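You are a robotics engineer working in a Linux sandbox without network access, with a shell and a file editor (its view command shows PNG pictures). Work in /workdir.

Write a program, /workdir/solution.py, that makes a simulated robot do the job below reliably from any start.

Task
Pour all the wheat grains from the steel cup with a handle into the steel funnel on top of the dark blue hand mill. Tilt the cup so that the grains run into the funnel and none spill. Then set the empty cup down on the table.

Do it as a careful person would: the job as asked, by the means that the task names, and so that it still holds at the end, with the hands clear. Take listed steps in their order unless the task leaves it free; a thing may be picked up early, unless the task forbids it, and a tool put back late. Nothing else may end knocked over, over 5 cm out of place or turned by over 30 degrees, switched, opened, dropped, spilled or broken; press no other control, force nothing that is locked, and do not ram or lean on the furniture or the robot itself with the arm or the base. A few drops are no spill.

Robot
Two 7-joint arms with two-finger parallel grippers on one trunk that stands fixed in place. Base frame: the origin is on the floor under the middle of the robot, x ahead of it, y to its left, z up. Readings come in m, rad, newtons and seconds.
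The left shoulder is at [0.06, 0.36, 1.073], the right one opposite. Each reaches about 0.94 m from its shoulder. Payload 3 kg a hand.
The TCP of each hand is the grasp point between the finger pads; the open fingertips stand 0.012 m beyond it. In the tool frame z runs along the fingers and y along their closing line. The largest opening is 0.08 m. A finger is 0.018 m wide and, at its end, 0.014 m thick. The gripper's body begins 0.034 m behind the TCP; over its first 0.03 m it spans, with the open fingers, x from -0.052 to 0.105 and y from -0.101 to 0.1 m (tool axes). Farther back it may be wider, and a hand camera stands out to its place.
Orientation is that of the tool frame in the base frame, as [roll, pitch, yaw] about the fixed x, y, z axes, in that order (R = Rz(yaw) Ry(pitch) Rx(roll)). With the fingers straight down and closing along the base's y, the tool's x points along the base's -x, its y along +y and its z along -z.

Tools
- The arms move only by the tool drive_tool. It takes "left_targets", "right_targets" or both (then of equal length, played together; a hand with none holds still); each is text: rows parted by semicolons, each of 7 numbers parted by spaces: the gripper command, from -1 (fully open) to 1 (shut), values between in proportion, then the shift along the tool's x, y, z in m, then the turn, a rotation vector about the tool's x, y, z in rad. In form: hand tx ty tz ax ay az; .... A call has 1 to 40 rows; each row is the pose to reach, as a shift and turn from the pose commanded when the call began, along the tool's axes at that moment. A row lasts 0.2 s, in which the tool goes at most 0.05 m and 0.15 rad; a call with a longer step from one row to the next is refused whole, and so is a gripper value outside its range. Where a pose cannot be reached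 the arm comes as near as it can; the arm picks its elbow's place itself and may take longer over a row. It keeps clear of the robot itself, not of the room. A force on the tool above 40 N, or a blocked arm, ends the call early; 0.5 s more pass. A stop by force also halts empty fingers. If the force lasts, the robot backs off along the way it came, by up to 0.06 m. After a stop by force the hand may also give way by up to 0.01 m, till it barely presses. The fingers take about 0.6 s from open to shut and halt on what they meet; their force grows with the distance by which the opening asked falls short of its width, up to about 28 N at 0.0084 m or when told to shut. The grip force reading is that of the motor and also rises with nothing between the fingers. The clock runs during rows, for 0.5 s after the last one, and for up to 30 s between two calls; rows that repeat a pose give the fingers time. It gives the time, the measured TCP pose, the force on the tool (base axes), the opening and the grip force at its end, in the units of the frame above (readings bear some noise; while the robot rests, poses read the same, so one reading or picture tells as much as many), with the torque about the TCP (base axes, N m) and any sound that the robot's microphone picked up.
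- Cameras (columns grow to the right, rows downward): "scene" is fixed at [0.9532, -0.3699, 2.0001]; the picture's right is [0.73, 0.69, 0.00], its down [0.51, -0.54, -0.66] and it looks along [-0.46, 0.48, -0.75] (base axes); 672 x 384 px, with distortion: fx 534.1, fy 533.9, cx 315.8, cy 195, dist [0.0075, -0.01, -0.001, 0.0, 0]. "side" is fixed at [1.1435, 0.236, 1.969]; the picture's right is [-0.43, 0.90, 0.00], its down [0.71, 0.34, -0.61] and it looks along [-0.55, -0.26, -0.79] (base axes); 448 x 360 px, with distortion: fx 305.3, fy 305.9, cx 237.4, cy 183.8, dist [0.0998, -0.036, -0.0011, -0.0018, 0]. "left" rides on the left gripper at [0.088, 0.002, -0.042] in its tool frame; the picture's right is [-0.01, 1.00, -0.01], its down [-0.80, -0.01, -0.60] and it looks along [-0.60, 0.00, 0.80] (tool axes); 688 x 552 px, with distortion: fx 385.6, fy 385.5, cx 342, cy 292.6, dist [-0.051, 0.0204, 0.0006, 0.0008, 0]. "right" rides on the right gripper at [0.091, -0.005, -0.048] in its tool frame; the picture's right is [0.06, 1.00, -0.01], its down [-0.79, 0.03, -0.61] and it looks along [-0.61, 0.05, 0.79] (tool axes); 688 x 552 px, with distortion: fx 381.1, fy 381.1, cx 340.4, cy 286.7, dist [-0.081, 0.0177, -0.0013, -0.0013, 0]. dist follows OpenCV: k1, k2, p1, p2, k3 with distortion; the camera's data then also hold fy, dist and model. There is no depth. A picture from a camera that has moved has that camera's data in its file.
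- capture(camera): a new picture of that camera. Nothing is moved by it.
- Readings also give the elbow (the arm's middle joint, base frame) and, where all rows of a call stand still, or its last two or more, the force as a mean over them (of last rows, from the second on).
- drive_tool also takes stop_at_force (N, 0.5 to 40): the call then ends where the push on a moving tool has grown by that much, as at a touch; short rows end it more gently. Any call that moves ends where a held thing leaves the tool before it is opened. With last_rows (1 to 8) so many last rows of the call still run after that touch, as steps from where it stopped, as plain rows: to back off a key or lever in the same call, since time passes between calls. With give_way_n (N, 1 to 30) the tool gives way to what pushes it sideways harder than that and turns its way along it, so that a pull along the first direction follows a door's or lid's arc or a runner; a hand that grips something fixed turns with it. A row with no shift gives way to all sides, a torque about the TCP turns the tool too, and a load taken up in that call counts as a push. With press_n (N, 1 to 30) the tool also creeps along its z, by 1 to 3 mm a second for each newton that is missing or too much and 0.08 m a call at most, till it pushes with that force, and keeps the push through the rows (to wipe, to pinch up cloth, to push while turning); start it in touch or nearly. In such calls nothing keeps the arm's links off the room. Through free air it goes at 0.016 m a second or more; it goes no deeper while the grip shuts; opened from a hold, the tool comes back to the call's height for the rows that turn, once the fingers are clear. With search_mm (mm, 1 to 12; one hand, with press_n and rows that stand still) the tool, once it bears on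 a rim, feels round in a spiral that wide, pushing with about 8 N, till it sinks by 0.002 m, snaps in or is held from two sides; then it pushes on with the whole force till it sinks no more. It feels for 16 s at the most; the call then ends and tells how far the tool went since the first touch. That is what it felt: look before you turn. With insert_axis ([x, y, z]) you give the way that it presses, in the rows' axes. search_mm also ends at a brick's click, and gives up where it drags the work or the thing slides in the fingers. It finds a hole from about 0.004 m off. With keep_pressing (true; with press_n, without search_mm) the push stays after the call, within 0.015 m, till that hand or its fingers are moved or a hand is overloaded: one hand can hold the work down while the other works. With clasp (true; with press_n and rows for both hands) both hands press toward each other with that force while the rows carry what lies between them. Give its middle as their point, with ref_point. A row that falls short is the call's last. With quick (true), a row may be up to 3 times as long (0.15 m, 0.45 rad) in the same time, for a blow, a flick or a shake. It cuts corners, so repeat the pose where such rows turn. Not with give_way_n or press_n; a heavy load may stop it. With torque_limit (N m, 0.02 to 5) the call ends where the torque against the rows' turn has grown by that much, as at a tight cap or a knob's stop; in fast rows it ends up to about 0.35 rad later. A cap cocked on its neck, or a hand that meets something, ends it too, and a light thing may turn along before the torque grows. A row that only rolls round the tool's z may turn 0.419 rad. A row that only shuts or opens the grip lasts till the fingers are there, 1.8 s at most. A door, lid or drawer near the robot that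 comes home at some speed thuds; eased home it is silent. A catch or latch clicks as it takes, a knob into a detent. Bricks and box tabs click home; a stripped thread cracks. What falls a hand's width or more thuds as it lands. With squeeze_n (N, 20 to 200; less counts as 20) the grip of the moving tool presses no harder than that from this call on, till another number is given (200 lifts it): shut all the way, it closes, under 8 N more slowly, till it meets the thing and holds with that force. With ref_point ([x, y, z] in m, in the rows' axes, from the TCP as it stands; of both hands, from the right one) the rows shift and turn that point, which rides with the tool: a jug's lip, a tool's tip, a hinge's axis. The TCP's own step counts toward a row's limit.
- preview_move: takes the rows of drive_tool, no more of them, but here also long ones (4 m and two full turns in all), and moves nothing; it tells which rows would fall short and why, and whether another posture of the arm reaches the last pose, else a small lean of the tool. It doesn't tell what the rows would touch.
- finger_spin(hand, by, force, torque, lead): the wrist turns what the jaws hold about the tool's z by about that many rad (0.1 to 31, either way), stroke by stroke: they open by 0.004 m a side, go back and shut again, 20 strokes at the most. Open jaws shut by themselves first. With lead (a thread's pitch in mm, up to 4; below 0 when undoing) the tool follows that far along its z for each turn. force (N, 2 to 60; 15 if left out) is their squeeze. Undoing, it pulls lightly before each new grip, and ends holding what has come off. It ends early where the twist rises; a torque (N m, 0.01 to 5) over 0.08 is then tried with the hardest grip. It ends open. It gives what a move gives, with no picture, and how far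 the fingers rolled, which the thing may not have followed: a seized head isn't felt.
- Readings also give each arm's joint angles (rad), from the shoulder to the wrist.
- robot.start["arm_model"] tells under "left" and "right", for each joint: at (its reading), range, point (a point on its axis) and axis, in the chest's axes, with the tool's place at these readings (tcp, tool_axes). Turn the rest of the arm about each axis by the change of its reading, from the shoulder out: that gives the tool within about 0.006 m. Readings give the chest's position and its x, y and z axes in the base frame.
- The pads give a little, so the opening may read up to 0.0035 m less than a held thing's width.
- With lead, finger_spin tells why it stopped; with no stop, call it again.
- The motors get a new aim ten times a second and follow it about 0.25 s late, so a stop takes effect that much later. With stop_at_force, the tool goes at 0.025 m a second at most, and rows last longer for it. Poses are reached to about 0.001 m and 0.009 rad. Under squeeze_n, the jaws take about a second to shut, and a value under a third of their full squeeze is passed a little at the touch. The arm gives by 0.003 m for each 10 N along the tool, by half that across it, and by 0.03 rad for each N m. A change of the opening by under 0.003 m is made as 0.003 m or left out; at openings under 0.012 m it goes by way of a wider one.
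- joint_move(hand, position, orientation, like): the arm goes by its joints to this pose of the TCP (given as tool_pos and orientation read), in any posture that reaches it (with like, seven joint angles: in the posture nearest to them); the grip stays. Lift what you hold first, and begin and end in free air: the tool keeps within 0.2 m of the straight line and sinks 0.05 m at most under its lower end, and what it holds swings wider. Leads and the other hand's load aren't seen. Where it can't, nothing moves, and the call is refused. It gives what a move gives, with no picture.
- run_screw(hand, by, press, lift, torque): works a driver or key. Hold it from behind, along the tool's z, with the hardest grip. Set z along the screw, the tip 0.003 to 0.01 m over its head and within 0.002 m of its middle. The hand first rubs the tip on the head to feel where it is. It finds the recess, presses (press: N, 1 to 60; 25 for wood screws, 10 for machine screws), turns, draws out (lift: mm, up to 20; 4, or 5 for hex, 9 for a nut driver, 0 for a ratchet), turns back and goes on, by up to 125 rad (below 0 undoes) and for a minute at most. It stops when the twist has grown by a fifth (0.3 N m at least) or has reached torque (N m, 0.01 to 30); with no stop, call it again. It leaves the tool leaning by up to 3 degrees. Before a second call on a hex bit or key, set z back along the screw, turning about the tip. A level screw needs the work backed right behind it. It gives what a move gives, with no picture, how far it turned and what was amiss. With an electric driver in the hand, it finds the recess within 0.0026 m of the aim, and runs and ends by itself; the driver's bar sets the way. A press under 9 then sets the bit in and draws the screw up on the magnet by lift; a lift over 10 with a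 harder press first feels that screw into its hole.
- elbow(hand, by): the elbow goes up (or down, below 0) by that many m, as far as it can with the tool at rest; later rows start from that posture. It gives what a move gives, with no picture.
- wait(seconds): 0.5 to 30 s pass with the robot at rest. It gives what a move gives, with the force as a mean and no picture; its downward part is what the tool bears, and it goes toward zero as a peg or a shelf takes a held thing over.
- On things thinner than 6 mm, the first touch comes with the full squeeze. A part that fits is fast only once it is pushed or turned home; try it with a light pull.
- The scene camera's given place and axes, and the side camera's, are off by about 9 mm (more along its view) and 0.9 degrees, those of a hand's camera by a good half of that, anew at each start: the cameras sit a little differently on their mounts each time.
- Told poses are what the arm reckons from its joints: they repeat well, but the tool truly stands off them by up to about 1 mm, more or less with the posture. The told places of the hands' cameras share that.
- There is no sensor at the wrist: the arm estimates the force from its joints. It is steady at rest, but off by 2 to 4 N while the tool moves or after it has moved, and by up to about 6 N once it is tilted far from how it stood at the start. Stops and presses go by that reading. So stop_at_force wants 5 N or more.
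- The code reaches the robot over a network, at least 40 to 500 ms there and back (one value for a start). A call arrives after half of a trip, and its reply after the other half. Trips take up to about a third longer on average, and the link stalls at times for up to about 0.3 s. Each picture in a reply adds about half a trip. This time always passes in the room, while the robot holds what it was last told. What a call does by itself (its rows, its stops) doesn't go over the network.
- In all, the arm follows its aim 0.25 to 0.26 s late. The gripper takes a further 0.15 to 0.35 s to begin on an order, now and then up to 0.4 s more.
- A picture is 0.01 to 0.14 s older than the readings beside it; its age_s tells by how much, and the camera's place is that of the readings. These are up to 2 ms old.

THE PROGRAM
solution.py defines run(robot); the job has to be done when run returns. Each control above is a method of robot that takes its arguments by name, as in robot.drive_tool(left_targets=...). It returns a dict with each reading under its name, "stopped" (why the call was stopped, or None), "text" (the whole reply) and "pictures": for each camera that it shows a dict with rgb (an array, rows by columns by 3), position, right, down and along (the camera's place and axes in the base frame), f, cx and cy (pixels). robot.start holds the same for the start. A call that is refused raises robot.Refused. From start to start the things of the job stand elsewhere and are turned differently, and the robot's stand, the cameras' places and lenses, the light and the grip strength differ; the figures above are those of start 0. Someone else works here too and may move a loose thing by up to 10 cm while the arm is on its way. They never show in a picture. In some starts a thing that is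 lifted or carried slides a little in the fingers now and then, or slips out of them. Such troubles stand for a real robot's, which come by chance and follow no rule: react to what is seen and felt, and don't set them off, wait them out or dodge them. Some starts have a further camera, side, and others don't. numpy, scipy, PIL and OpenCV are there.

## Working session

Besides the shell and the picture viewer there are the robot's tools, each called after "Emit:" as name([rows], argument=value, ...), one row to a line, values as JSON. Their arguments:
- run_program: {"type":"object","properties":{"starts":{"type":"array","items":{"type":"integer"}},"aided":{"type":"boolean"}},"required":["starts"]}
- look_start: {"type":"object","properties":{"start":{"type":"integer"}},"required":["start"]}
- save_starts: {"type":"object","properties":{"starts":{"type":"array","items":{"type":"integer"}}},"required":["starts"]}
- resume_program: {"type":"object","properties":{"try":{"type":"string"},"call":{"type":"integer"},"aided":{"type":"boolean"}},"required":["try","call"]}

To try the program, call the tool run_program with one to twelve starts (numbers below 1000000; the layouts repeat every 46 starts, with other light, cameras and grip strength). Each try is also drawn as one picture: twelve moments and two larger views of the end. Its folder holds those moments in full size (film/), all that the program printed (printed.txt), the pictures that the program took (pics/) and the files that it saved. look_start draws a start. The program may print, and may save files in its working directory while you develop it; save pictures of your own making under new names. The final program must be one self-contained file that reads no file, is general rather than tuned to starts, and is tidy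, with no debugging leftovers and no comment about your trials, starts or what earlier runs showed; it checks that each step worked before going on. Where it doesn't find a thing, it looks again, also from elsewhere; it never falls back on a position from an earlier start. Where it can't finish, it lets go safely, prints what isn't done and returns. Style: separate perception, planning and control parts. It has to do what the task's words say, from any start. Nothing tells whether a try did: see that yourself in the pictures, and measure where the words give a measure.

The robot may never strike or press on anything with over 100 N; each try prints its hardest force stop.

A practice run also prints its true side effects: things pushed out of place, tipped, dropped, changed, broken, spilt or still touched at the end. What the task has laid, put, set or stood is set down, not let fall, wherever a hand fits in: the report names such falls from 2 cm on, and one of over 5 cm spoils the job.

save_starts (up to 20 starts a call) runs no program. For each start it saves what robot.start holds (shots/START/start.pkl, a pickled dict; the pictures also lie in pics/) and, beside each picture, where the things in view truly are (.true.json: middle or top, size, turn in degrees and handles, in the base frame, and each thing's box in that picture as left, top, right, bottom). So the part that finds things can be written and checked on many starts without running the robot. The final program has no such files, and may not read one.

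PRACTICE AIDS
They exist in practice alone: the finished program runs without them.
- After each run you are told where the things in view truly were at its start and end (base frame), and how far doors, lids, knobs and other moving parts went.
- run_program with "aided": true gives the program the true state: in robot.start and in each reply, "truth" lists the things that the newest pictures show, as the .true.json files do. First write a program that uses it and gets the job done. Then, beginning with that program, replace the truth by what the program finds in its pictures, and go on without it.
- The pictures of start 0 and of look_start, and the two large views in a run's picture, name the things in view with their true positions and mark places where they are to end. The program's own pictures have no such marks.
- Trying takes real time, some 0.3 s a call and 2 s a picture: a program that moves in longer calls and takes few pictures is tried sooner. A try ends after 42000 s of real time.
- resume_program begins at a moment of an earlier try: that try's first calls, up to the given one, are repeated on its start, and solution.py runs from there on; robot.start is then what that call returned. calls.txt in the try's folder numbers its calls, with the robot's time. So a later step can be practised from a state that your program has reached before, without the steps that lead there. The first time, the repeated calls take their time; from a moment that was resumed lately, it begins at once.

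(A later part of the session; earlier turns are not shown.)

View /workdir/viz/m.png

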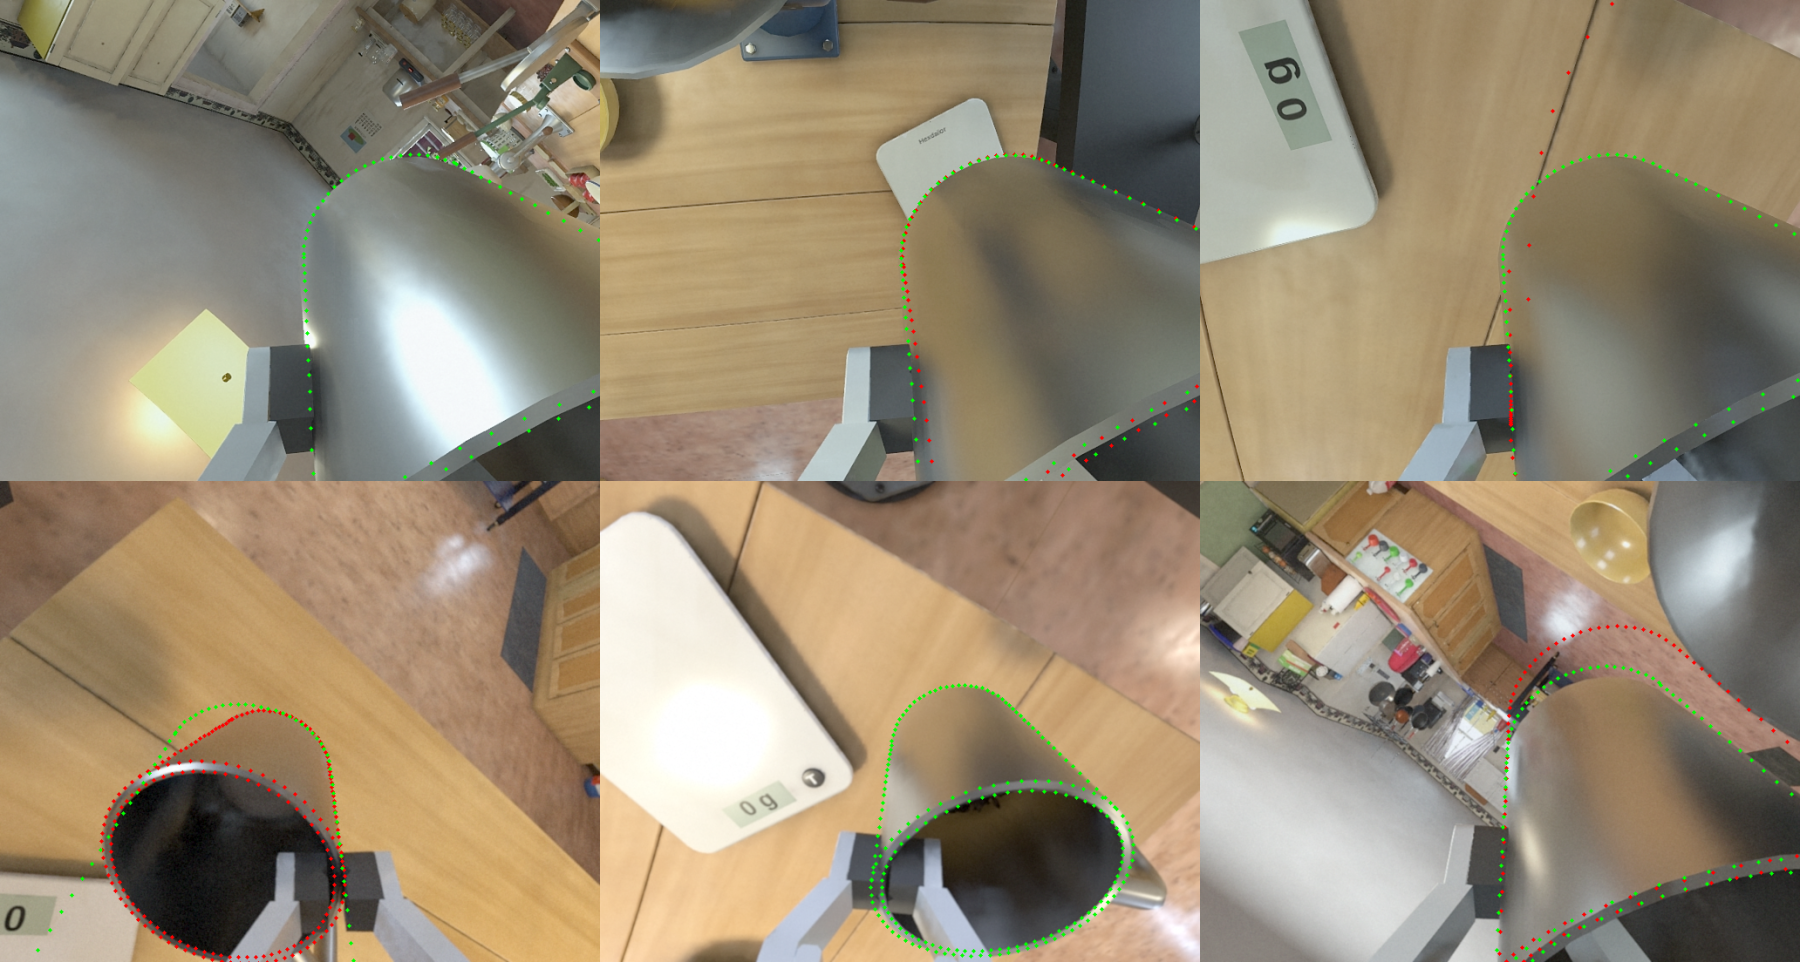

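```bash
cd /workdir && cat src/a_head.py src/b_perception.py
```

```text
"""Pour the wheat from the steel cup into the funnel of the hand mill and set the cup down.

The cup is wider than the jaws open, so it is pinched by its wall, on the side away from
the lip that the grains run over. Where no arm reaches both cup and funnel, one hand first
stands the cup on a bare spot from which it can be poured.

Poses are 4 x 4 matrices in the base frame. The frames of cup and funnel lie in the middle
of their rims, with z along the axis and out of the mouth.
"""
from copy import copy
from dataclasses import dataclass, replace
from itertools import chain, islice, product

import cv2
import numpy as np
from numpy.linalg import inv, norm
from scipy import ndimage
from scipy.linalg import block_diag
from scipy.optimize import least_squares
from scipy.spatial.transform import Rotation

DEG = np.pi / 180
UP = np.array([0.0, 0.0, 1.0])
HANDS = ("left", "right")

# Shapes of the things, in metres.
CUP_RADIUS = 0.0395
CUP_INNER_RADIUS = 0.0364
CUP_FOOT_RADIUS = 0.033
CUP_HEEL = 0.007  # radius of the rounding between wall and foot
CUP_HEIGHT = 0.085
CUP_TAPER = 5 * DEG
HANDLE_LINE = np.array([[0.046, 0, -0.010], [0.060, 0, -0.011], [0.075, 0, -0.012],
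                        [0.081, 0, -0.020], [0.081, 0, -0.034], [0.080, 0, -0.048],
                        [0.074, 0, -0.055], [0.060, 0, -0.058], [0.046, 0, -0.061]])
HANDLE_ROD = 0.006
FUNNEL_RADIUS = 0.075
FUNNEL_NECK = np.array([0.022, -0.092])  # radius, height
MILL_HEIGHT = 0.364
WORKTOP = 0.86  # usual height of a work table: where the search for the mill begins
MILL_PARTS = {  # capsules (end, end, radius) in the funnel's frame, x away from the crank
    "column": ((0.0, 0, -0.10), (0.0, 0, -0.34), 0.032),
    "barrel": ((-0.04, 0, -0.154), (0.06, 0, -0.154), 0.04),
    "burr": ((0.07, 0, -0.154), (0.08, 0, -0.154), 0.056),
    "chute": ((0.08, 0, -0.205), (0.11, 0, -0.225), 0.025),
    "crank": ((-0.083, 0, -0.154), (-0.083, 0, -0.288), 0.018),
    "crank grip": ((-0.10, 0, -0.288), (-0.165, 0, -0.288), 0.018),
}


class Trouble(Exception):
    """A step did not work out."""


class LooseGrip(Trouble):
    """The cup has to be gripped anew."""


# --------------------------------------------------------------------------------------
# Geometry
# --------------------------------------------------------------------------------------

def frame(axes, origin=(0, 0, 0)):
    pose = np.zeros(np.shape(axes)[:-2] + (4, 4))
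    pose[..., :3, :3], pose[..., :3, 3], pose[..., 3, 3] = axes, origin, 1
    return pose


def shift(x, y, z):
    return frame(np.eye(3), (x, y, z))


def turn(axes, angles):
    return frame(Rotation.from_euler(axes, angles).as_matrix())


def yaws(count):
    """Turns spread evenly round the z axis."""
    return turn("z", np.arange(count)[:, None] * 2 * np.pi / count)


def spokes(count):
    return yaws(count)[:, :3, 0]


def place(pose, points):
    """Points given in a pose's frame, in the frame that the pose is given in."""
    return np.asarray(points) @ np.swapaxes(pose[..., :3, :3], -1, -2) + pose[..., None, :3, 3]


def unit(vectors):
    return vectors / norm(vectors, axis=-1, keepdims=True)


def wrap(angle):
    return (angle + np.pi) % (2 * np.pi) - np.pi


def bearing(vector):
    return np.arctan2(vector[1], vector[0])


def tilt_of(pose):
    return np.arccos(np.clip(pose[2, 2], -1, 1))


def lattice(xs, ys, zs):
    return np.stack(np.meshgrid(xs, ys, zs, indexing="ij"), -1)


def cube(reach, count):
    steps = np.linspace(-reach, reach, count)
    return lattice(steps, steps, steps).reshape(-1, 3)


def apart(a, b):
    """Distance and angle between two poses."""
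    return norm(a[:3, 3] - b[:3, 3]), Rotation.from_matrix(a[:3, :3].T @ b[:3, :3]).magnitude()


def between(a, b, count):
    """So many poses on the straight way from a to b, without a."""
    spin = Rotation.from_matrix(a[:3, :3].T @ b[:3, :3]).as_rotvec()
    return [frame(a[:3, :3] @ Rotation.from_rotvec(spin * s).as_matrix(),
                  a[:3, 3] + s * (b[:3, 3] - a[:3, 3])) for s in np.arange(1, count + 1) / count]


# --------------------------------------------------------------------------------------
# Perception
# --------------------------------------------------------------------------------------

def camera_pose(picture):
    axes = np.transpose([picture[name] for name in ("right", "down", "along")])
    return frame(Rotation.from_matrix(axes).as_matrix(), picture["position"])


def tool_pose(reading, name):
    return frame(Rotation.from_euler("xyz", reading[f"{name}_orientation"]).as_matrix(),
                 reading[f"{name}_tool_pos"])


class View:
    """A picture that is read at points in space."""

    def __init__(self, picture, pose=None):
        self.rgb = picture["rgb"].astype(np.float32)
        self.pose = camera_pose(picture) if pose is None else pose
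        self.eye = self.pose[:3, 3]
        self.focal = np.array([picture["f"], picture.get("fy", picture["f"])])
        self.middle = np.array([picture["cx"], picture["cy"]])
        self.distortion = picture.get("dist", np.zeros(5))
        self.hidden = np.zeros(self.rgb.shape[:2], np.uint8)

    def pixels(self, points):
        local = place(inv(self.pose), points)
        x, y = np.moveaxis(local[..., :2] / local[..., 2:].clip(1e-4), -1, 0)
        k1, k2, p1, p2, k3 = self.distortion
        square = x * x + y * y
        near = square < 2
        gain = np.polyval([k3, k2, k1, 1], square.clip(0, 2))
        bent = [x * gain + near * (2 * p1 * x * y + p2 * (square + 2 * x * x)),
                y * gain + near * (2 * p2 * x * y + p1 * (square + 2 * y * y))]
        return (np.stack(bent, -1) * self.focal + self.middle).clip(-1e4, 1e4).astype(np.float32)

    def pixel_size(self, point):
        return norm(point - self.eye) / self.focal[0]

    def without(self, corners):
        """This view, less the convex body with these corners and what lies behind it."""
        view = copy(self)
        outline = cv2.convexHull(self.pixels(corners).astype(np.int32))
        view.hidden = cv2.fillConvexPoly(self.hidden.copy(), outline, 1)
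        return view

    def read(self, points, blur=0.0):
        """The logarithms of red, green and blue at the points; NaN where they aren't seen."""
        sigma = max(0.8, blur / self.pixel_size(points.reshape(-1, 3).mean(0)))
        tones = np.log(cv2.GaussianBlur(self.rgb, (0, 0), sigma) + 10)
        tones[self.hidden > 0] = np.nan
        pixels = self.pixels(points).reshape(-1, points.shape[-2], 2)
        return cv2.remap(tones, pixels, None, cv2.INTER_LINEAR, borderValue=[np.nan] * 3).reshape(points.shape)


class HandCamera:
    """A hand's camera, whose place is corrected by where it sees the finger pads."""

    def __init__(self, start, name):
        picture = start["pictures"][name]
        told = inv(tool_pose(start, name)) @ camera_pose(picture)
        view, inner = View(picture, told), start[f"{name}_finger_gap"] / 2
        backs = np.array([[0.007, side * (inner + 0.0103), z]
                          for side in (-1, 1) for z in np.linspace(-0.0055, 0.011, 12)])
        tips = np.array([[0.007, side * (inner + y), 0.0112]
                         for side in (-1, 1) for y in np.linspace(0.003, 0.013, 6)])
        outward = np.sign(backs) * [0, 1, 0]
        error = np.zeros(3)
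        for reach, count, step in ((0.021, 29, 0.0012), (0.002, 17, 0.0004)):
            errors = error + cube(reach, count)[:, None]
            across = view.read(errors + backs + step * outward) - view.read(errors + backs - step * outward)
            along = view.read(errors + tips + step * UP) - view.read(errors + tips - step * UP)
            merit = across.min(2).clip(-1, 1).mean(1) + 0.5 * np.abs(along).max(2).clip(0, 0.7).mean(1)
            error = errors[np.nan_to_num(merit).argmax(), 0]
        self.told = told
        self.mount = shift(*-error) @ told if np.nanmax(merit) > 0.5 else told

    def view(self, picture, gap=None):
        """A picture of this camera; given the gap between the fingers, these are left out."""
        tool = camera_pose(picture) @ inv(self.told)
        view = View(picture, tool @ self.mount)
        for side in () if gap is None else (-1, 1):
            outline = [(-0.002, 0.014), (0.018, 0.014), (0.04, -0.035), (-0.002, -0.035)]
            finger = [[x, side * (gap / 2 + y), z] for x in (-0.011, 0.011) for y, z in outline]
            view = view.without(place(tool, finger))
        return view


def blueness(tones):
    return tones[..., 2] - tones[..., 0]


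def locate_mill(views):
    """Roughly where the funnel is: over the dark blue column that the views agree on."""
    tops = lattice(np.arange(0.3, 1.1, 0.012), np.arange(-0.8, 0.8, 0.012), [WORKTOP + MILL_HEIGHT])
    columns = tops - np.linspace(0.12, 0.36, 13)[:, None] * UP
    votes = []
    for view in views:
        tones = view.read(columns, blur=0.006)
        blue = (4 * (blueness(tones) + 0.1)).clip(0, 1) * (tones[..., 0] < np.log(110))
        votes.append(np.where(np.isnan(blue), 0.3, blue).mean(-1))
    merit = ndimage.gaussian_filter(np.mean(votes, 0), 1)
    return tops.reshape(-1, 3)[merit.argmax()] if merit.max() > 0.45 else None


def mill_pose(views, top):
    """The funnel's frame, turned so that the crank's grip lies on a dark bar."""
    poses = shift(*top) @ yaws(360)
    bar = np.linspace(*MILL_PARTS["crank grip"][:2], 8)
    merit = 0
    for view in views:
        on, left, right = (view.read(place(poses, bar + [0, y, 0]), blur=0.004)[..., 1] for y in (0, 0.025, -0.025))
        merit = merit + np.nan_to_num(np.minimum(left, right) - on).clip(0, 1).sum(1)
    return poses[ndimage.gaussian_filter1d(merit, 2, mode="wrap").argmax()]


def ring_merit(tone, inner, outer):
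    """For each cell of a top view: how surely the tone rises between two radii round it, up to 1."""
    first, second = (np.array([np.roll(tone, -np.rint(spoke * radius).astype(int), (0, 1))
                               for spoke in spokes(24)[:, :2]]) for radius in (inner, outer))
    return np.tanh(np.nan_to_num(second - first) / 0.3).mean(0)


def peaks(plane, merit, least):
    """The points of a plane at the two highest peaks of a merit, as far as the arms reach."""
    tops = (merit == ndimage.maximum_filter(merit, 27)) & (merit > least) & (plane[..., 0] < 0.95)
    return list(plane[tops][np.argsort(-merit[tops])][:2])


def locate_cups(views, table):
    """Roughly where the views show a dark round mouth of the cup's size, best first."""
    cell = 0.003
    plane = lattice(np.arange(0.2, 1.05, cell), np.arange(-0.9, 0.9, cell), [table + CUP_HEIGHT])[:, :, 0]
    merit = 0
    for view in views:
        light = view.read(plane, blur=0.002).mean(-1)
        rise = ring_merit(light, (CUP_RADIUS - 0.009) / cell, (CUP_RADIUS + 0.003) / cell)
        merit = merit + ndimage.maximum_filter(rise.clip(0) ** 3, 7)
    return peaks(plane, ndimage.gaussian_filter(merit, 1.5), 0.4)


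def locate_newcomers(earlier, views, table):
    """Roughly where something darker than before now lies on the table, best first."""
    plane = lattice(np.arange(0.2, 1.05, 0.005), np.arange(-0.9, 0.9, 0.005), [table + CUP_RADIUS])[:, :, 0]
    darker = sum(np.nan_to_num(old.read(plane) - new.read(plane) - 0.1)[..., 0].clip(0, 0.5)
                 for old, new in zip(earlier, views))
    return peaks(plane, ndimage.gaussian_filter(darker, 5), 0.12)


@dataclass
class Rim:
    """A level round edge, across which a certain mix of red, green and blue rises outward."""
    radius: float
    mix: tuple

    def find(self, view, near, reach):
        """The middle of this rim, within reach of a point, or None."""
        cell = self.radius / 24
        span = np.arange(-reach - self.radius, reach + self.radius, cell)
        heights = np.arange(-0.04, 0.04, 0.04 * norm(near - view.eye))
        planes = np.moveaxis(near + lattice(span, span, heights), 2, 0)
        merit = np.array([ring_merit(tone, 22.5, 25) for tone in view.read(planes, blur=0.6 * cell) @ self.mix])
        middle = guess = planes.reshape(-1, 3)[merit.argmax()]
        tolerance = max(self.radius / 80, 0.6 * view.pixel_size(guess))

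        def misses(trial, points):
            eye, rays = view.eye - trial, points - view.eye
            return (norm(eye[:2] - rays[:, :2] * eye[2] / rays[:, 2:], axis=1) - self.radius) / tolerance

        for band in self.radius * np.array([0.12, 0.06, 0.05]):
            points = self.trace(view, middle, band)
            middle = least_squares(lambda trial: np.r_[misses(trial, points), 10 * (trial - guess)],
                                   middle, loss="cauchy", x_scale=0.1).x
        return middle if np.sum(np.abs(misses(middle, points)) < 1.5) > 66 else None

    def trace(self, view, middle, band):
        """Up to 120 points on the clearest edge in a band along the rim."""
        points = middle + spokes(120)[:, None] * (self.radius + np.linspace(-band, band, 41))[:, None]
        tone = view.read(points, blur=band / 12) @ self.mix
        rise = np.nan_to_num(tone[:, 8:] - tone[:, :-8])
        return points[np.arange(120), rise.argmax(1) + 4][np.isfinite(tone).all(1) & (rise.max(1) > 0.1)]


CUP_RIM = Rim(CUP_INNER_RADIUS, (0, 0, 1))  # from the dark inside to the bright steel
FUNNEL_RIM = Rim(FUNNEL_RADIUS - 0.001, (1, 0, -1))  # from grey steel to reddish wood


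def cup_pose(views, body):
    """The frame of the cup's body, turned about its axis to where a steel rod sticks out, or None."""
    poses = body @ yaws(360)
    rods = place(poses, np.concatenate(np.linspace(HANDLE_LINE[:-1], HANDLE_LINE[1:], 3, False, axis=1)))
    hull = place(body, np.r_[CUP_RADIUS * spokes(24), CUP_FOOT_RADIUS * spokes(24) - CUP_HEIGHT * UP])
    merit = 0
    for view in views:
        across = np.cross(np.gradient(rods, axis=1), unit(rods - view.eye))
        strips = rods[:, :, None] + unit(across)[:, :, None] * np.linspace(-0.01, 0.01, 21)[:, None]
        tones = view.without(hull).read(strips, blur=0.0007)
        rod, flanks = tones[:, :, 6:15], np.array([tones[:, :, :3].mean(2), tones[:, :, -3:].mean(2)])
        greyer = blueness(rod).mean(-1) - blueness(flanks).max(0)
        glint = rod[..., 2].max(-1) - flanks[..., 2].max(0)
        steel = np.nan_to_num(np.tanh((2 * greyer.clip(0) + glint.clip(0)) / 0.7), nan=0.25)
        merit = merit + np.average(steel, 1, norm(across, axis=-1)) / len(views)
    merit = ndimage.gaussian_filter1d(merit, 1.5, mode="wrap")
    return poses[merit.argmax()] if merit.max() > 0.42 else None


def cup_outline(eye):
    """The edges of the cup's body as seen from a place in its frame.

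    For the rim's inner edge, its outer edge, the foot and the walls: points on the edge,
    the way across it at each, and how much of the picture's edge each stands for.
    """
    ring, heel = spokes(72), (CUP_HEEL - CUP_HEIGHT) * UP
    half = np.arccos(np.clip((CUP_RADIUS + eye[2] * np.tan(CUP_TAPER)) / norm(eye[:2]), -1, 1))
    front = np.abs(wrap(bearing(ring.T) - bearing(eye))) < half
    sides = turn("z", bearing(eye) + [[-half], [half]])[:, :3, 0]

    def edge(points, steps, rounding=0.0):
        rays = points - eye
        across = np.cross(steps, rays) * np.copysign(norm(rays, axis=1) ** -2, rays[:, 2])[:, None]
        return points + rounding * unit(across), unit(across), norm(across, axis=1)

    def arc(radius, shown, middle=0.0, rounding=0.0):
        return edge(radius * ring[shown] + middle, np.cross(UP, radius * ring[shown]) * 5 * DEG, rounding)

    walls, down = np.linspace(CUP_RADIUS * sides, CUP_FOOT_RADIUS * sides + heel, 20, retstep=True)
    walls = walls[:20 if 0 < half < np.pi else 0]
    return (arc(CUP_INNER_RADIUS, np.full(72, unit(eye)[2] > 0.15)),
            arc(CUP_RADIUS, front | (eye[2] > 0)),
            arc(CUP_FOOT_RADIUS - CUP_HEEL, front == (eye[2] > heel[2]), heel, CUP_HEEL),
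            edge(walls.reshape(-1, 3), np.tile(down, (len(walls), 1))))


def outline_merit(view, cup, poses, step):
    """For poses near that of a cup: how well its outline then lies on edges in the view, up to 1."""
    edges = cup_outline(place(inv(cup), view.eye)[0])
    points, across, lengths = map(np.concatenate, zip(*edges))
    kinds = np.repeat(range(4), [len(edge[0]) for edge in edges])
    inside, outside = view.read(place(poses, [[points - step * across], [points + step * across]]), blur=step / 2)
    rise = outside - inside
    found = np.tanh(np.where(kinds == 0, rise[..., 2] / 0.4, np.abs(rise).max(-1) / 0.25))
    weights = lengths * np.take([1, 0.6, 0.3, 0.3], kinds) * (np.isfinite(found).mean(0) + 0.05)
    return np.average(np.nan_to_num(found, nan=0.5), 1, weights)


def fit_cup(views, cup, pivot, leeway, steps):
    """The pose near that of a cup which lays its outline best on the views' edges, and its merit.

    Each row of leeway is a shift and turn in the pivot's frame by which the cup may be off.
    Mixtures of these are drawn at random, ever closer round the best and with finer steps.
    """
    mean, spread, best = np.zeros(len(leeway)), np.eye(len(leeway)), cup
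    dice = np.random.default_rng(0)
    for step in steps:
        draws = dice.multivariate_normal(mean, spread, 700)
        shifts, turns = np.hsplit(draws @ leeway, 2)
        poses = pivot @ frame(Rotation.from_rotvec(turns).as_matrix(), shifts) @ inv(pivot) @ cup
        merit = np.mean([outline_merit(view, best, poses, step) for view in views], 0)
        ranks = np.argsort(0.03 * norm(draws, axis=1) - merit)
        mean, spread, best = draws[ranks[:5]].mean(0), 1.5 * np.cov(draws[ranks[:35]].T), poses[ranks[0]]
    return best, merit[ranks[0]]


def refit_cup(views, cup, reach, steps):
    """A fit of the cup where it may be off by about reach in any way."""
    pivot = cup @ shift(0, 0, -CUP_HEIGHT / 2)
    return fit_cup(views, cup, pivot, reach * np.diag([1, 1, 1, 10, 10, 0])[:5], steps)


def fallen_cup(views, near):
    """The pose of the cup near a point, however it lies, or None."""
    fits = [(shift(*near) @ yaw @ turn("y", tilt * DEG) @ shift(0, 0, CUP_HEIGHT / 2 + ahead), 0)
            for yaw in yaws(10) for tilt, ahead in ((20, 0), (50, 0), (85, -0.025), (85, 0.025))]
    for reach, steps, kept in ((0.022, np.geomspace(0.01, 0.004, 3), 14), (0.008, np.geomspace(0.004, 0.002, 4), 3),
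                               (0.003, np.geomspace(0.002, 0.001, 5), 1)):
        fits = sorted((refit_cup(views, cup, reach, steps) for cup, _ in fits), key=lambda fit: -fit[1])[:kept]
    body, merit = fits[0]
    return cup_pose(views, body) if merit > 0.55 else None


def cup_again(view, cup):
    """The cup's pose as a new view shows it; None if it is no longer about where it was."""
    if tilt_of(cup) < DEG:
        middle = CUP_RIM.find(view, cup[:3, 3], 0.03)
        seen = None if middle is None else frame(cup[:3, :3], middle)
    else:
        seen, merit = refit_cup([view], cup, 0.003, np.geomspace(0.002, 0.001, 5))
        seen = seen if merit > 0.55 else None
    return seen if seen is not None and apart(seen, cup)[0] < 0.012 else None


def cup_in_hand(view, tool, held):
    """The cup's pose in the tool's frame, where it may have slid or swung from held; None if unseen."""
    leeway = block_diag(np.diag([0.005, 0.001, 0.008]), [3 * DEG * np.cross(held[:3, 2], [0, 1, 0]), [0, 9 * DEG, 0]])
    best, best_merit = None, 0.58
    for swing in np.array([0, 25, -25, 50, -50, 75, -75]) * DEG:
        cup, merit = fit_cup([view], tool @ turn("y", swing) @ held, tool, leeway, np.geomspace(0.0015, 0.0006, 6))
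        merit -= 0.1 * bool(swing)
        if merit > best_merit:
            best, best_merit = inv(tool) @ cup, merit
        if best_merit > 0.66:
            break
    return best


def holds_grain(view, vessel, radius):
    """Whether the floor of cup or funnel, as far as it shows in the mouth, is grainy or has brown patches."""
    floor = spokes(60) * np.linspace(0.004, 0.024, 12)[:, None, None] - 0.078 * UP
    eye = place(inv(vessel), view.eye)[0]
    in_mouth = norm(floor + (eye - floor) * floor[..., 2:] / (floor[..., 2:] - eye[2]), axis=-1) < radius - 0.003
    fine, coarse = (view.read(place(vessel, floor), blur)[in_mouth] for blur in (0.0008, 0.002))
    brown = blueness(fine) < np.nanmedian(blueness(fine)) - 0.3
    return np.nanmedian(np.abs(fine - coarse)[:, 0]) > 0.018 or brown.mean() > 0.02


def table_edges(view, mill):
    """Long straight steps in the table's plane, square to the mill, as (outward direction, distance)."""
    distances = np.arange(0.1, 0.9, 0.004)
    lines = lattice(distances, np.arange(-0.8, 0.8, 0.02), [-MILL_HEIGHT])[:, :, 0]
    for quarter in range(4):
        frames = [mill @ turn("z", (90 * quarter + skew) * DEG) for skew in range(-7, 8)]
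        tones = view.read(np.array([place(axes, lines) for axes in frames]))
        tones = ndimage.grey_closing(np.nan_to_num(tones), (1, 5, 1, 1)) + 0 * tones  # closes the seams
        step = np.tanh(np.nan_to_num(tones[:, 4:] - tones[:, :-4]) / 0.2)
        merit = np.abs(ndimage.uniform_filter1d(step, 31, 2, mode="constant")).max((2, 3))
        for skew, line in np.argwhere((merit > 0.72) & (merit == ndimage.maximum_filter(merit, (29, 21)))):
            yield frames[skew][:2, 0], distances[line]


def bare_table(view, mill):
    """Points on the table top, and how far the plain, bare wood reaches round each."""
    cell = 0.004
    top = lattice(np.arange(0.2, 1.1, cell), np.arange(-0.8, 0.8, cell), [table_height(mill)])[:, :, 0]
    from_mill = top[..., :2] - mill[:2, 3]
    tones = ndimage.grey_closing(np.nan_to_num(view.read(top)), (5, 5, 1))
    tones = ndimage.grey_opening(tones, (5, 5, 1))
    plain = (ndimage.morphological_gradient(tones, (3, 3, 1)).max(-1) < 0.16) & (tones[..., 0] > 0)
    for outward, distance in table_edges(view, mill):
        plain &= from_mill @ outward < distance - 0.01
    wood = np.median(blueness(tones)[plain & (norm(from_mill, axis=-1) < 0.4)])
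    plain &= np.abs(blueness(tones) - wood) < 0.35
    return top.reshape(-1, 3), cell * ndimage.distance_transform_edt(plain).ravel()
```

```bash
cd /workdir && cat src/c_plan.py
```

```text
# --------------------------------------------------------------------------------------
# Planning
# --------------------------------------------------------------------------------------

HOVER = 0.19  # the straight approach begins so far behind the grip
STANDOFF = 0.07  # the hand looks at the cup from so far behind the grip
LIFT = 0.11  # the foot of a carried cup clears bowls and the like
BERTH = 0.04  # the hand keeps so far from the mill
POUR_BERTH = 0.016  # and so far while it pours
TILTS = np.array([0, 20, 35, 50, 65, 80, 95, 110, 125]) * DEG
SWING = 90 * DEG  # the cup turns so far about the vertical as it tilts, which spares the wrist
LIP_ANGLE = 135 * DEG  # round the rim, from the fingers to the lip
HAND_BALLS = np.array(  # x, y, z, radius in the tool's frame; the fingers come first
    [[0, 0, -0.012, 0.024]]
    + [[0, y, -0.052, 0.018] for y in np.linspace(-0.085, 0.085, 9)]
    + [[0, y, -0.080, 0.033] for y in np.linspace(-0.072, 0.072, 5)]
    + [[0.09, 0, -0.046, 0.024], [0.068, 0, -0.075, 0.015], [0.048, 0, -0.1, 0.015]]
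    + [[-0.035, 0, -0.06, 0.025], [0, 0, -0.13, 0.065]]
    + [[0, 0, z, 0.052] for z in (-0.17, -0.21, -0.25)])


def funnel_distance(points):
    """Distance of points in the funnel's frame from the funnel, taken as solid."""
    out = np.hypot(points[..., 0], points[..., 1]) - FUNNEL_RADIUS
    height = points[..., 2]
    slope = unit(FUNNEL_NECK - [FUNNEL_RADIUS, 0])
    by_the_rim = (out > 0) & (out * slope[0] + height * slope[1] < 0)
    return np.where(by_the_rim, np.hypot(out, height),
                    np.maximum(height, height * slope[0] - out * slope[1]))


def mill_distance(mill, points):
    local = place(inv(mill), points)
    distance = funnel_distance(local)
    for first, second, radius in MILL_PARTS.values():
        line, offset = np.subtract(second, first), local - first
        share = np.clip(offset @ line / (line @ line), 0, 1)
        distance = np.minimum(distance, norm(offset - share[..., None] * line, axis=-1) - radius)
    return distance


def table_height(mill):
    return mill[2, 3] - MILL_HEIGHT


def stands(cup, mill):
    return tilt_of(cup) < 7 * DEG and abs(cup[2, 3] - CUP_HEIGHT - table_height(mill)) < 0.011


@dataclass
class Grip:
    """A pinch on the cup's wall. The cup's frame has its x toward the handle."""
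    tool: np.ndarray  # the tool's pose in the cup's frame
    side: int  # +1 where the fingers point anticlockwise round the rim, else -1

    @classmethod
    def at(cls, angle, side, pitch, roll):
        """The pinch at this angle from the handle: fingers pitched down, as deep as the palm allows."""
        depth = 0.034 * np.sin(pitch) - 0.019 * np.cos(pitch) - 0.002
        wall = turn("z", angle) @ shift(CUP_INNER_RADIUS, -0.001 * side, 0) @ turn("y", CUP_TAPER)
        return cls(wall @ shift(0, 0, -depth) @ turn("zyz", [roll, -np.pi / 2 - pitch, -side * np.pi / 2]), side)

    def depth(self):
        """How far the middle of the pads lies below the rim."""
        return -self.tool[2, 3]

    def load(self):
        """Balls that cover the cup, in the tool's frame."""
        rim = np.c_[CUP_RADIUS * spokes(10), np.full(10, 0.003)]
        foot = np.c_[CUP_FOOT_RADIUS * spokes(10) - CUP_HEIGHT * UP, np.full(10, 0.002)]
        body = [[0, 0, -0.025, 0.038], [0, 0, -0.05, 0.036]]
        handle = np.insert(HANDLE_LINE[1:-1], 3, HANDLE_ROD + 0.003, axis=1)
        balls = np.vstack([rim, foot, body, handle])
        return np.c_[place(inv(self.tool), balls[:, :3]), balls[:, 3]]

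    def pouring(self, tilts):
        """Tool poses in the funnel's frame that pour along its x, and the heights of the lip.

        The lip comes in over the funnel well before the grains reach it, and stays as low
        as cup and hand can go without touching the funnel.
        """
        lip = turn("z", bearing(self.tool[:3, 3]) + self.side * LIP_ANGLE) @ shift(CUP_RADIUS, 0, 0)
        aheads = np.interp(tilts, np.array([0, 35, 50, 65, 80, 125]) * DEG, [0.17, 0.13, 0.07, 0.015, -0.02, -0.014])
        swings = -self.side * np.interp(tilts, [0, 65 * DEG], [SWING, 0])
        poses = np.array([shift(ahead, 0, 0) @ turn("yz", [tilt, swing]) @ inv(lip) @ self.tool
                          for ahead, tilt, swing in zip(aheads, tilts, swings)])
        balls = np.vstack([HAND_BALLS, self.load()])
        levels = np.arange(0.022, 0.16, 0.003)
        centres = place(poses, balls[:, :3])[:, None] + levels[:, None, None] * UP
        clear = (funnel_distance(centres) - balls[:, 3]).min(-1) > POUR_BERTH
        clear[:, -1] = True
        heights = np.maximum(levels[clear.argmax(1)], 0.02 + CUP_HEIGHT * np.cos(tilts))
        poses[:, 2, 3] += heights
        return poses, heights


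def grips(cup):
    """The pinches at which the pads lie flat on the wall, each with a cost.

    A pinch holds best when it is deep and the handle's weight doesn't twist it. For a cup
    that lies, the hand is rolled over, so that its camera stays off the table.
    """
    angle_costs = {54: 0.15, 90: 0.04, 126: 0.0, 162: 0.0, 198: 0.04, 234: 0.15, 270: 0.5}
    pitch_costs = {48: 0.7, 54: 0.45, 62: 0.25, 71: 0.1, 80: 0.0}
    roll = 0.0
    if tilt_of(cup) > 45 * DEG:
        angle_costs, roll = dict.fromkeys(range(54, 235, 12), 0.0), np.pi
    for angle, side, pitch in product(angle_costs, (1, -1), pitch_costs):
        yield Grip.at(-side * angle * DEG, side, pitch * DEG, roll), angle_costs[angle] + pitch_costs[pitch]


class Arm:
    """Kinematics of one arm. Its methods work on whole batches of postures."""

    def __init__(self, start, name):
        model = start["arm_model"][name]
        chest = frame(np.transpose(start["chest axes"]), start["chest position"])
        self.name = name
        self.zero = np.array(model["at"])
        self.low, self.high = np.array(model["range"]).T
        self.low[3] = max(self.low[3], 0.5)  # the elbow is straight here
        self.points = place(chest, model["point"])
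        self.axes = unit(np.array(model["axis"]) @ chest[:3, :3].T)
        self.cross = np.array([np.cross(np.eye(3), axis) for axis in self.axes])
        self.tool = chest @ frame(np.transpose(model["tool_axes"]), model["tcp"])
        self.shoulder = self.points[0]
        self.misses = []  # points at which this arm failed to take the cup

    def forward(self, joints):
        """Tool poses, and a point on each joint's axis with that axis."""
        pose = np.tile(np.eye(4), (len(joints), 1, 1))
        points, axes = [], []
        for point, axis, cross, angle in zip(self.points, self.axes, self.cross, (joints - self.zero).T):
            points.append(pose[:, :3, :3] @ point + pose[:, :3, 3])
            axes.append(pose[:, :3, :3] @ axis)
            angle = angle[:, None, None]
            pose[:, :3, :3] @= np.eye(3) + np.sin(angle) * cross + (1 - np.cos(angle)) * (cross @ cross)
            pose[:, :3, 3] = points[-1] - pose[:, :3, :3] @ point
        return pose @ self.tool, np.stack(points, 1), np.stack(axes, 1)

    def solve(self, goals, joints, steps=6):
        """Postures near the given ones that reach the goals, and by how much they miss."""
        middle, half = (self.low + self.high) / 2, (self.high - self.low) / 2
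        for left in range(steps, -1, -1):
            tool, points, axes = self.forward(joints)
            spin = Rotation.from_matrix(goals[:, :3, :3] @ tool[:, :3, :3].transpose(0, 2, 1)).as_rotvec()
            error = np.c_[goals[:, :3, 3] - tool[:, :3, 3], 0.25 * spin][..., None]
            if left == 0:
                return joints, norm(error[..., 0], axis=1)
            rates = np.concatenate([np.cross(axes, tool[:, None, :3, 3] - points), 0.25 * axes], 2)
            jacobian = rates.transpose(0, 2, 1)
            off = ((joints - middle) / half)[..., None]
            relax = -(0.04 * off + 0.2 * off ** 7) * (left > 2)
            push = np.linalg.solve(jacobian @ rates + 2e-4 * np.eye(6), error - jacobian @ relax)
            step = (rates @ push + relax)[..., 0]
            step /= np.maximum(1, np.abs(step).max(1, keepdims=True) / 0.4)
            joints = np.clip(joints + step, self.low, self.high)

    def slack(self, joints):
        return np.minimum(joints - self.low, self.high - joints).min(-1)

    def postures(self, goals):
        """For each goal, the elbow-up posture that stays farthest from the joints' ends."""
        found = [self.solve(goals, np.tile([0, 0.3, 0, 1.8, 0, 1.0, roll], (len(goals), 1)), 25)
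                 for roll in (-2.6, -0.8, 1.0)]
        best = np.argmax([self.slack(joints) - 100 * miss for joints, miss in found], 0)
        return np.array([joints for joints, _ in found])[best, np.arange(len(goals))]

    def room(self, joints, mill, loads=None):
        """The least gap between the arm with its load and the mill, the table or a shoulder."""
        tool, points, axes = self.forward(joints)
        elbow, wrist = points[:, 3], points[:, 5]
        links = np.stack([elbow + s * (wrist - elbow) for s in (0, 0.3, 0.55, 0.8, 1)]
                         + [wrist + s * axes[:, 5] for s in (-0.06, 0.06)], 1)
        hand = place(tool, HAND_BALLS[:, :3])
        table, radii = table_height(mill), HAND_BALLS[:, 3]
        from_shoulder = np.maximum(np.abs(hand) - np.abs(self.shoulder), [-1, -1, 0])
        gaps = [mill_distance(mill, links) - 0.085, links[..., 2] - table - 0.11, mill_distance(mill, hand) - radii,
                (hand[..., 2] - radii - table)[:, 1:], norm(from_shoulder, axis=-1) - radii - 0.13]
        if loads is not None:
            gaps.append(mill_distance(mill, place(tool, loads[..., :3])) - loads[..., 3])
        return np.concatenate(gaps, 1).min(1)

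    def follow(self, paths, joints, mill, loads=None, berth=BERTH):
        """Try paths of tool poses: the last postures, and each path's ease, from 0 to 1.

        Ease is 1 far from the joints' ends and with the whole berth kept from obstacles.
        It is below 0 for a path that can't be driven.
        """
        paths = np.asarray(paths)
        joints = np.broadcast_to(joints, (len(paths), 7)).copy()
        ease = np.ones(len(paths))
        for goals in paths.transpose(1, 0, 2, 3):
            live = np.flatnonzero(ease > 0)
            if not len(live):
                break
            joints[live], miss = self.solve(goals[live], joints[live])
            room = self.room(joints[live], mill, None if loads is None else loads[live])
            now = np.minimum((self.slack(joints[live]) - 0.05) / 0.4, (room / berth - 0.35) / 0.65)
            ease[live] = np.where(miss < 0.003, np.minimum(ease[live], now), -1)
        return joints, ease


def carry(start, end, long_way, bulge, arch, count=10):
    """Tool poses that take the cup from one pose to another, turning it about the vertical.

    The way bows out to its left by bulge. With an arch of -1 it keeps low, with 1 high.
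    """
    spin = bearing((end[:3, :3] @ start[:3, :3].T)[:, 0])
    spin -= long_way * np.copysign(2 * np.pi, spin)
    way = end[:3, 3] - start[:3, 3]
    aside = np.cross(UP, way) / max(norm(way[:2]), 1e-6)
    poses = between(start, frame(turn("z", -spin)[:3, :3] @ end[:3, :3], end[:3, 3]), count)
    for pose, share in zip(poses, np.arange(1, count + 1) / count):
        pose[:3, :3] = turn("z", spin * share)[:3, :3] @ pose[:3, :3]
        pose[:3, 3] += (4 * bulge * aside + arch * abs(way[2]) * UP) * share * (1 - share)
    return poses


@dataclass
class Pick:
    """One way to take the cup, and what is then done with it."""
    arm: Arm
    grip: Grip
    cost: float
    ease: float
    ready: np.ndarray  # posture where the approach begins
    lifted: np.ndarray  # posture after the lift
    way: np.ndarray = None  # tool poses that carry the cup on from there
    funnel: np.ndarray = None  # the funnel's frame turned along the pour, if the cup is poured
    spot: np.ndarray = None  # where the cup is stood, if it is only moved

    def worth(self):
        return self.ease - self.cost


def best_of(options):
    return max((pick for pick in options if pick and pick.ease > 0), key=Pick.worth, default=None)


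def pick_path(cup, grip):
    """Approach, grip and lift."""
    hold = cup @ grip.tool
    return ([hold @ shift(0, 0, -back) for back in (HOVER, STANDOFF, 0)]
            + between(hold, shift(0, 0, LIFT) @ hold, 2))


def picks(arm, cup, mill):
    """The ways in which this arm can take and lift the cup, best first."""
    options, costs = zip(*grips(cup))
    paths = np.array([pick_path(cup, grip) for grip in options])
    costs = np.add(costs, sum(0.4 * (norm(paths[:, 2, :3, 3] - miss, axis=1) < 0.03) for miss in arm.misses))
    ready = arm.postures(paths[:, 0])
    lifted, ease = arm.follow(paths, ready, mill)
    found = [Pick(arm, options[i], costs[i], ease[i], ready[i], lifted[i]) for i in np.flatnonzero(ease > 0)]
    return sorted(found, key=Pick.worth, reverse=True)


def carried_on(options, sequels, mill, berth):
    """One arm's picks, each with the best way to where its sequel of tool poses begins."""
    if not options:
        return []
    arm = options[0].arm
    styles = {(False, 0, -1): 0, (False, 0, 0): 0.03, (False, 0, 1): 0.06,
              (True, 0, 1): 0.15, (False, 0.1, 1): 0.15, (False, -0.1, 1): 0.15}
    lifted = np.array([pick.lifted for pick in options])
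    ways = np.array([carry(start, sequel[0], *style)
                     for start, sequel in zip(arm.forward(lifted)[0], sequels) for style in styles])
    loads = np.repeat([pick.grip.load() for pick in options], len(styles), 0)
    joints, ease = arm.follow(ways, np.repeat(lifted, len(styles), 0), mill, loads, berth=0.025)
    best = (ease.reshape(-1, len(styles)) - list(styles.values())).argmax(1) + len(styles) * np.arange(len(options))
    ease = np.minimum(ease[best], arm.follow(sequels, joints[best], mill, berth=berth)[1])
    effort = 0.03 * norm(joints[best] - lifted, axis=1)
    return [replace(pick, way=ways[best[i]], ease=min(pick.ease, ease[i]), cost=pick.cost + effort[i])
            for i, pick in enumerate(options)]


def pours(options, mill):
    """One arm's picks, each carried on to the few pours that come easiest to its grip."""
    if not options:
        return []
    arm = options[0].arm
    frames = mill @ yaws(30)
    paths = np.array([frames[:, None] @ pick.grip.pouring(TILTS)[0] for pick in options])
    flat = np.concatenate(paths)
    ease = arm.follow(flat, arm.postures(flat[:, 0]), mill, berth=POUR_BERTH)[1].reshape(len(options), -1)
    amid = ease + 0.1 * ndimage.gaussian_filter1d(ease.clip(0), 1.5, mode="wrap")
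    chosen = [(i, j, rank) for i in range(len(options))
              for rank, j in enumerate(np.argsort(-amid[i])[:4]) if ease[i, j] > 0]
    return carried_on([replace(options[i], funnel=frames[j], cost=options[i].cost + 0.02 * rank)
                       for i, j, rank in chosen], [paths[i, j] for i, j, _ in chosen], mill, POUR_BERTH)


def moves(options, spots, mill):
    """For each spot that can be reached, the best of one arm's picks that stands the cup there."""
    pairs = [replace(pick, spot=spot) for spot in spots for pick in options]
    pairs = carried_on(pairs, [pick_path(pick.spot, pick.grip)[::-1] for pick in pairs], mill, BERTH)
    return list(filter(None, (best_of(pick for pick in pairs if pick.spot is spot) for spot in spots)))


def plan_pour(arm, cup, mill):
    """The best pick that leads straight on to a pour from a low lip, or None."""
    options = []
    for pick in picks(arm, cup, mill):
        drop = pick.grip.pouring(TILTS[-4:-1])[1].max()
        if drop < 0.055:
            options.append(replace(pick, cost=pick.cost + 20 * max(0, drop - 0.044)))
    return best_of(pours(sorted(options, key=Pick.worth, reverse=True)[:30], mill))


def free_spots(arms, cup, mill, table):
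    """Lists of poses for the cup, one for each bare spot that the arms are likely to reach."""
    points, margins = table
    reach = np.max([norm(points[:, :2] - arm.shoulder[:2], axis=1) for arm in arms], 0)
    crowding = (0.18 - mill_distance(mill, points + CUP_HEIGHT * UP)).clip(0)
    merit = margins.clip(0, 0.085) - 0.5 * (reach - 0.7).clip(0) - 0.6 * crowding
    beyond_mill = place(inv(mill), points)[:, 1] * (inv(mill) @ cup)[1, 3] < 0
    usable = (margins > CUP_RADIUS + 0.015) & ~beyond_mill
    while usable.any():
        spot = points[usable][merit[usable].argmax()]
        usable &= norm(points - spot, axis=1) > 0.06
        poses = [shift(*spot + CUP_HEIGHT * UP) @ turn("z", yaw) for yaw in np.arange(12) * 150 * DEG]
        tips = [place(pose, [HANDLE_LINE[:, 0].max(), 0, -CUP_HEIGHT]) for pose in poses]
        yield [pose for pose, tip in zip(poses, tips) if margins[norm(points - tip, axis=1).argmin()] > 0.015]


def plan_relay(arms, pourer, cup, mill, table):
    """The best pick that stands the cup where the pourer easily pours it from, or None."""
    options = max((picks(arm, cup, mill)[:24] for arm in arms), key=lambda found: sum(pick.ease for pick in found))
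    found = []
    for spots in islice(free_spots(arms, cup, mill, table), 5):
        for move in sorted(moves(options, spots, mill), key=lambda move: -round(move.worth(), 1)):
            pour = plan_pour(pourer, move.spot, mill)
            if pour:
                found.append(replace(move, cost=move.cost / 2 + 1 - pour.worth()))
                if pour.worth() > 0.85 and move.ease > 0.8 * options[0].ease:
                    return found[-1]
    return best_of(found)


def plan_rescue(arms, cup, mill, table):
    """The best pick that stands a fallen cup on the table again, or None."""
    found = []
    for arm in arms:
        options = picks(arm, cup, mill)[:16]
        for spots in islice(free_spots([arm], cup, mill, table), 3):
            found += moves(options, spots, mill)
    return best_of(found)


def plan(arms, pourer, cup, mill, table, relay_cost):
    """Pour from where the cup stands, unless moving it first makes things that much easier."""
    if not stands(cup, mill):
        return plan_rescue(arms, cup, mill, table)
    pour = plan_pour(pourer, cup, mill)
    if pour and pour.worth() > 0.9 - relay_cost:
        return pour
    relay = plan_relay(arms, pourer, cup, mill, table)
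    return best_of([pour, relay and replace(relay, cost=relay.cost + relay_cost)])


def rest_posture(arm, glance=0.0):
    """High up before the shoulder, out of the other arm's way, with the table in view."""
    outward = np.sign(arm.shoulder[1])
    pose = shift(*arm.shoulder + [0.26, 0.09 * outward, 0.38]) @ turn("yz", [np.pi, (glance - 35 * DEG) * outward])
    return arm.solve(pose[None], arm.zero[None], 30)[0][0]


def viewpoints(arm, joints, mount, target, distance, mill):
    """Postures from which the hand's camera sees a point from above, each from another side."""
    sight = place(mount, [0, 0, distance])[0]
    poses = np.array([shift(*target) @ turn("yz", [-np.pi / 2 - pitch, heading]) @ shift(*-sight)
                      for pitch in np.array([20, 35, 53, 71, 86]) * DEG for heading in np.arange(0, 360, 20) * DEG])
    postures, ease = arm.follow(poses[:, None], arm.postures(poses), mill, berth=0.08)
    eyes = (poses @ mount)[:, :3, 3]
    sightlines = target + np.linspace(0.3, 1, 8)[:, None] * (eyes - target)[:, None]
    usable = (ease > 0.2) & (mill_distance(mill, sightlines).min(1) > 0.04)
    merit = ease + 2 * unit(eyes - target)[:, 2] - 0.1 * norm(postures - joints, axis=1)
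    while usable.any():
        best = np.where(usable, merit, -np.inf).argmax()
        usable &= norm(eyes - eyes[best], axis=1) > 0.06
        yield postures[best]


def routes(arm, start, goal, mill):
    """Ways between two postures that keep clear of mill and table, shortest first."""
    count = 400
    detours = np.linspace(0, 0.7, count)[:, None] * np.random.default_rng(0).normal(size=(count, 7))
    vias = np.clip((start + goal) / 2 + detours, arm.low + 0.1, arm.high - 0.1)
    ways = np.concatenate([np.linspace(start, vias, 10, False, axis=1), np.linspace(vias, goal, 11, axis=1)], 1)
    room = arm.room(ways.reshape(-1, 7), mill).reshape(count, -1)
    height = arm.forward(ways.reshape(-1, 7))[0][:, 2, 3].reshape(count, -1) - table_height(mill)
    clear = ((room.min(1) > min(0.07, 0.8 * room[0, 0], 0.8 * room[0, -1]) - 0.002)
             & (height.min(1) > min(0.27, height[0, 0], height[0, -1]) - 0.02))
    for i in np.flatnonzero(clear):
        length = np.abs(np.diff(ways[i], axis=0)).sum(0).max()
        stride = 20 if i == 0 and length < 1 else 10 if length < 2 else 5
        yield ways[i, stride::stride]
```

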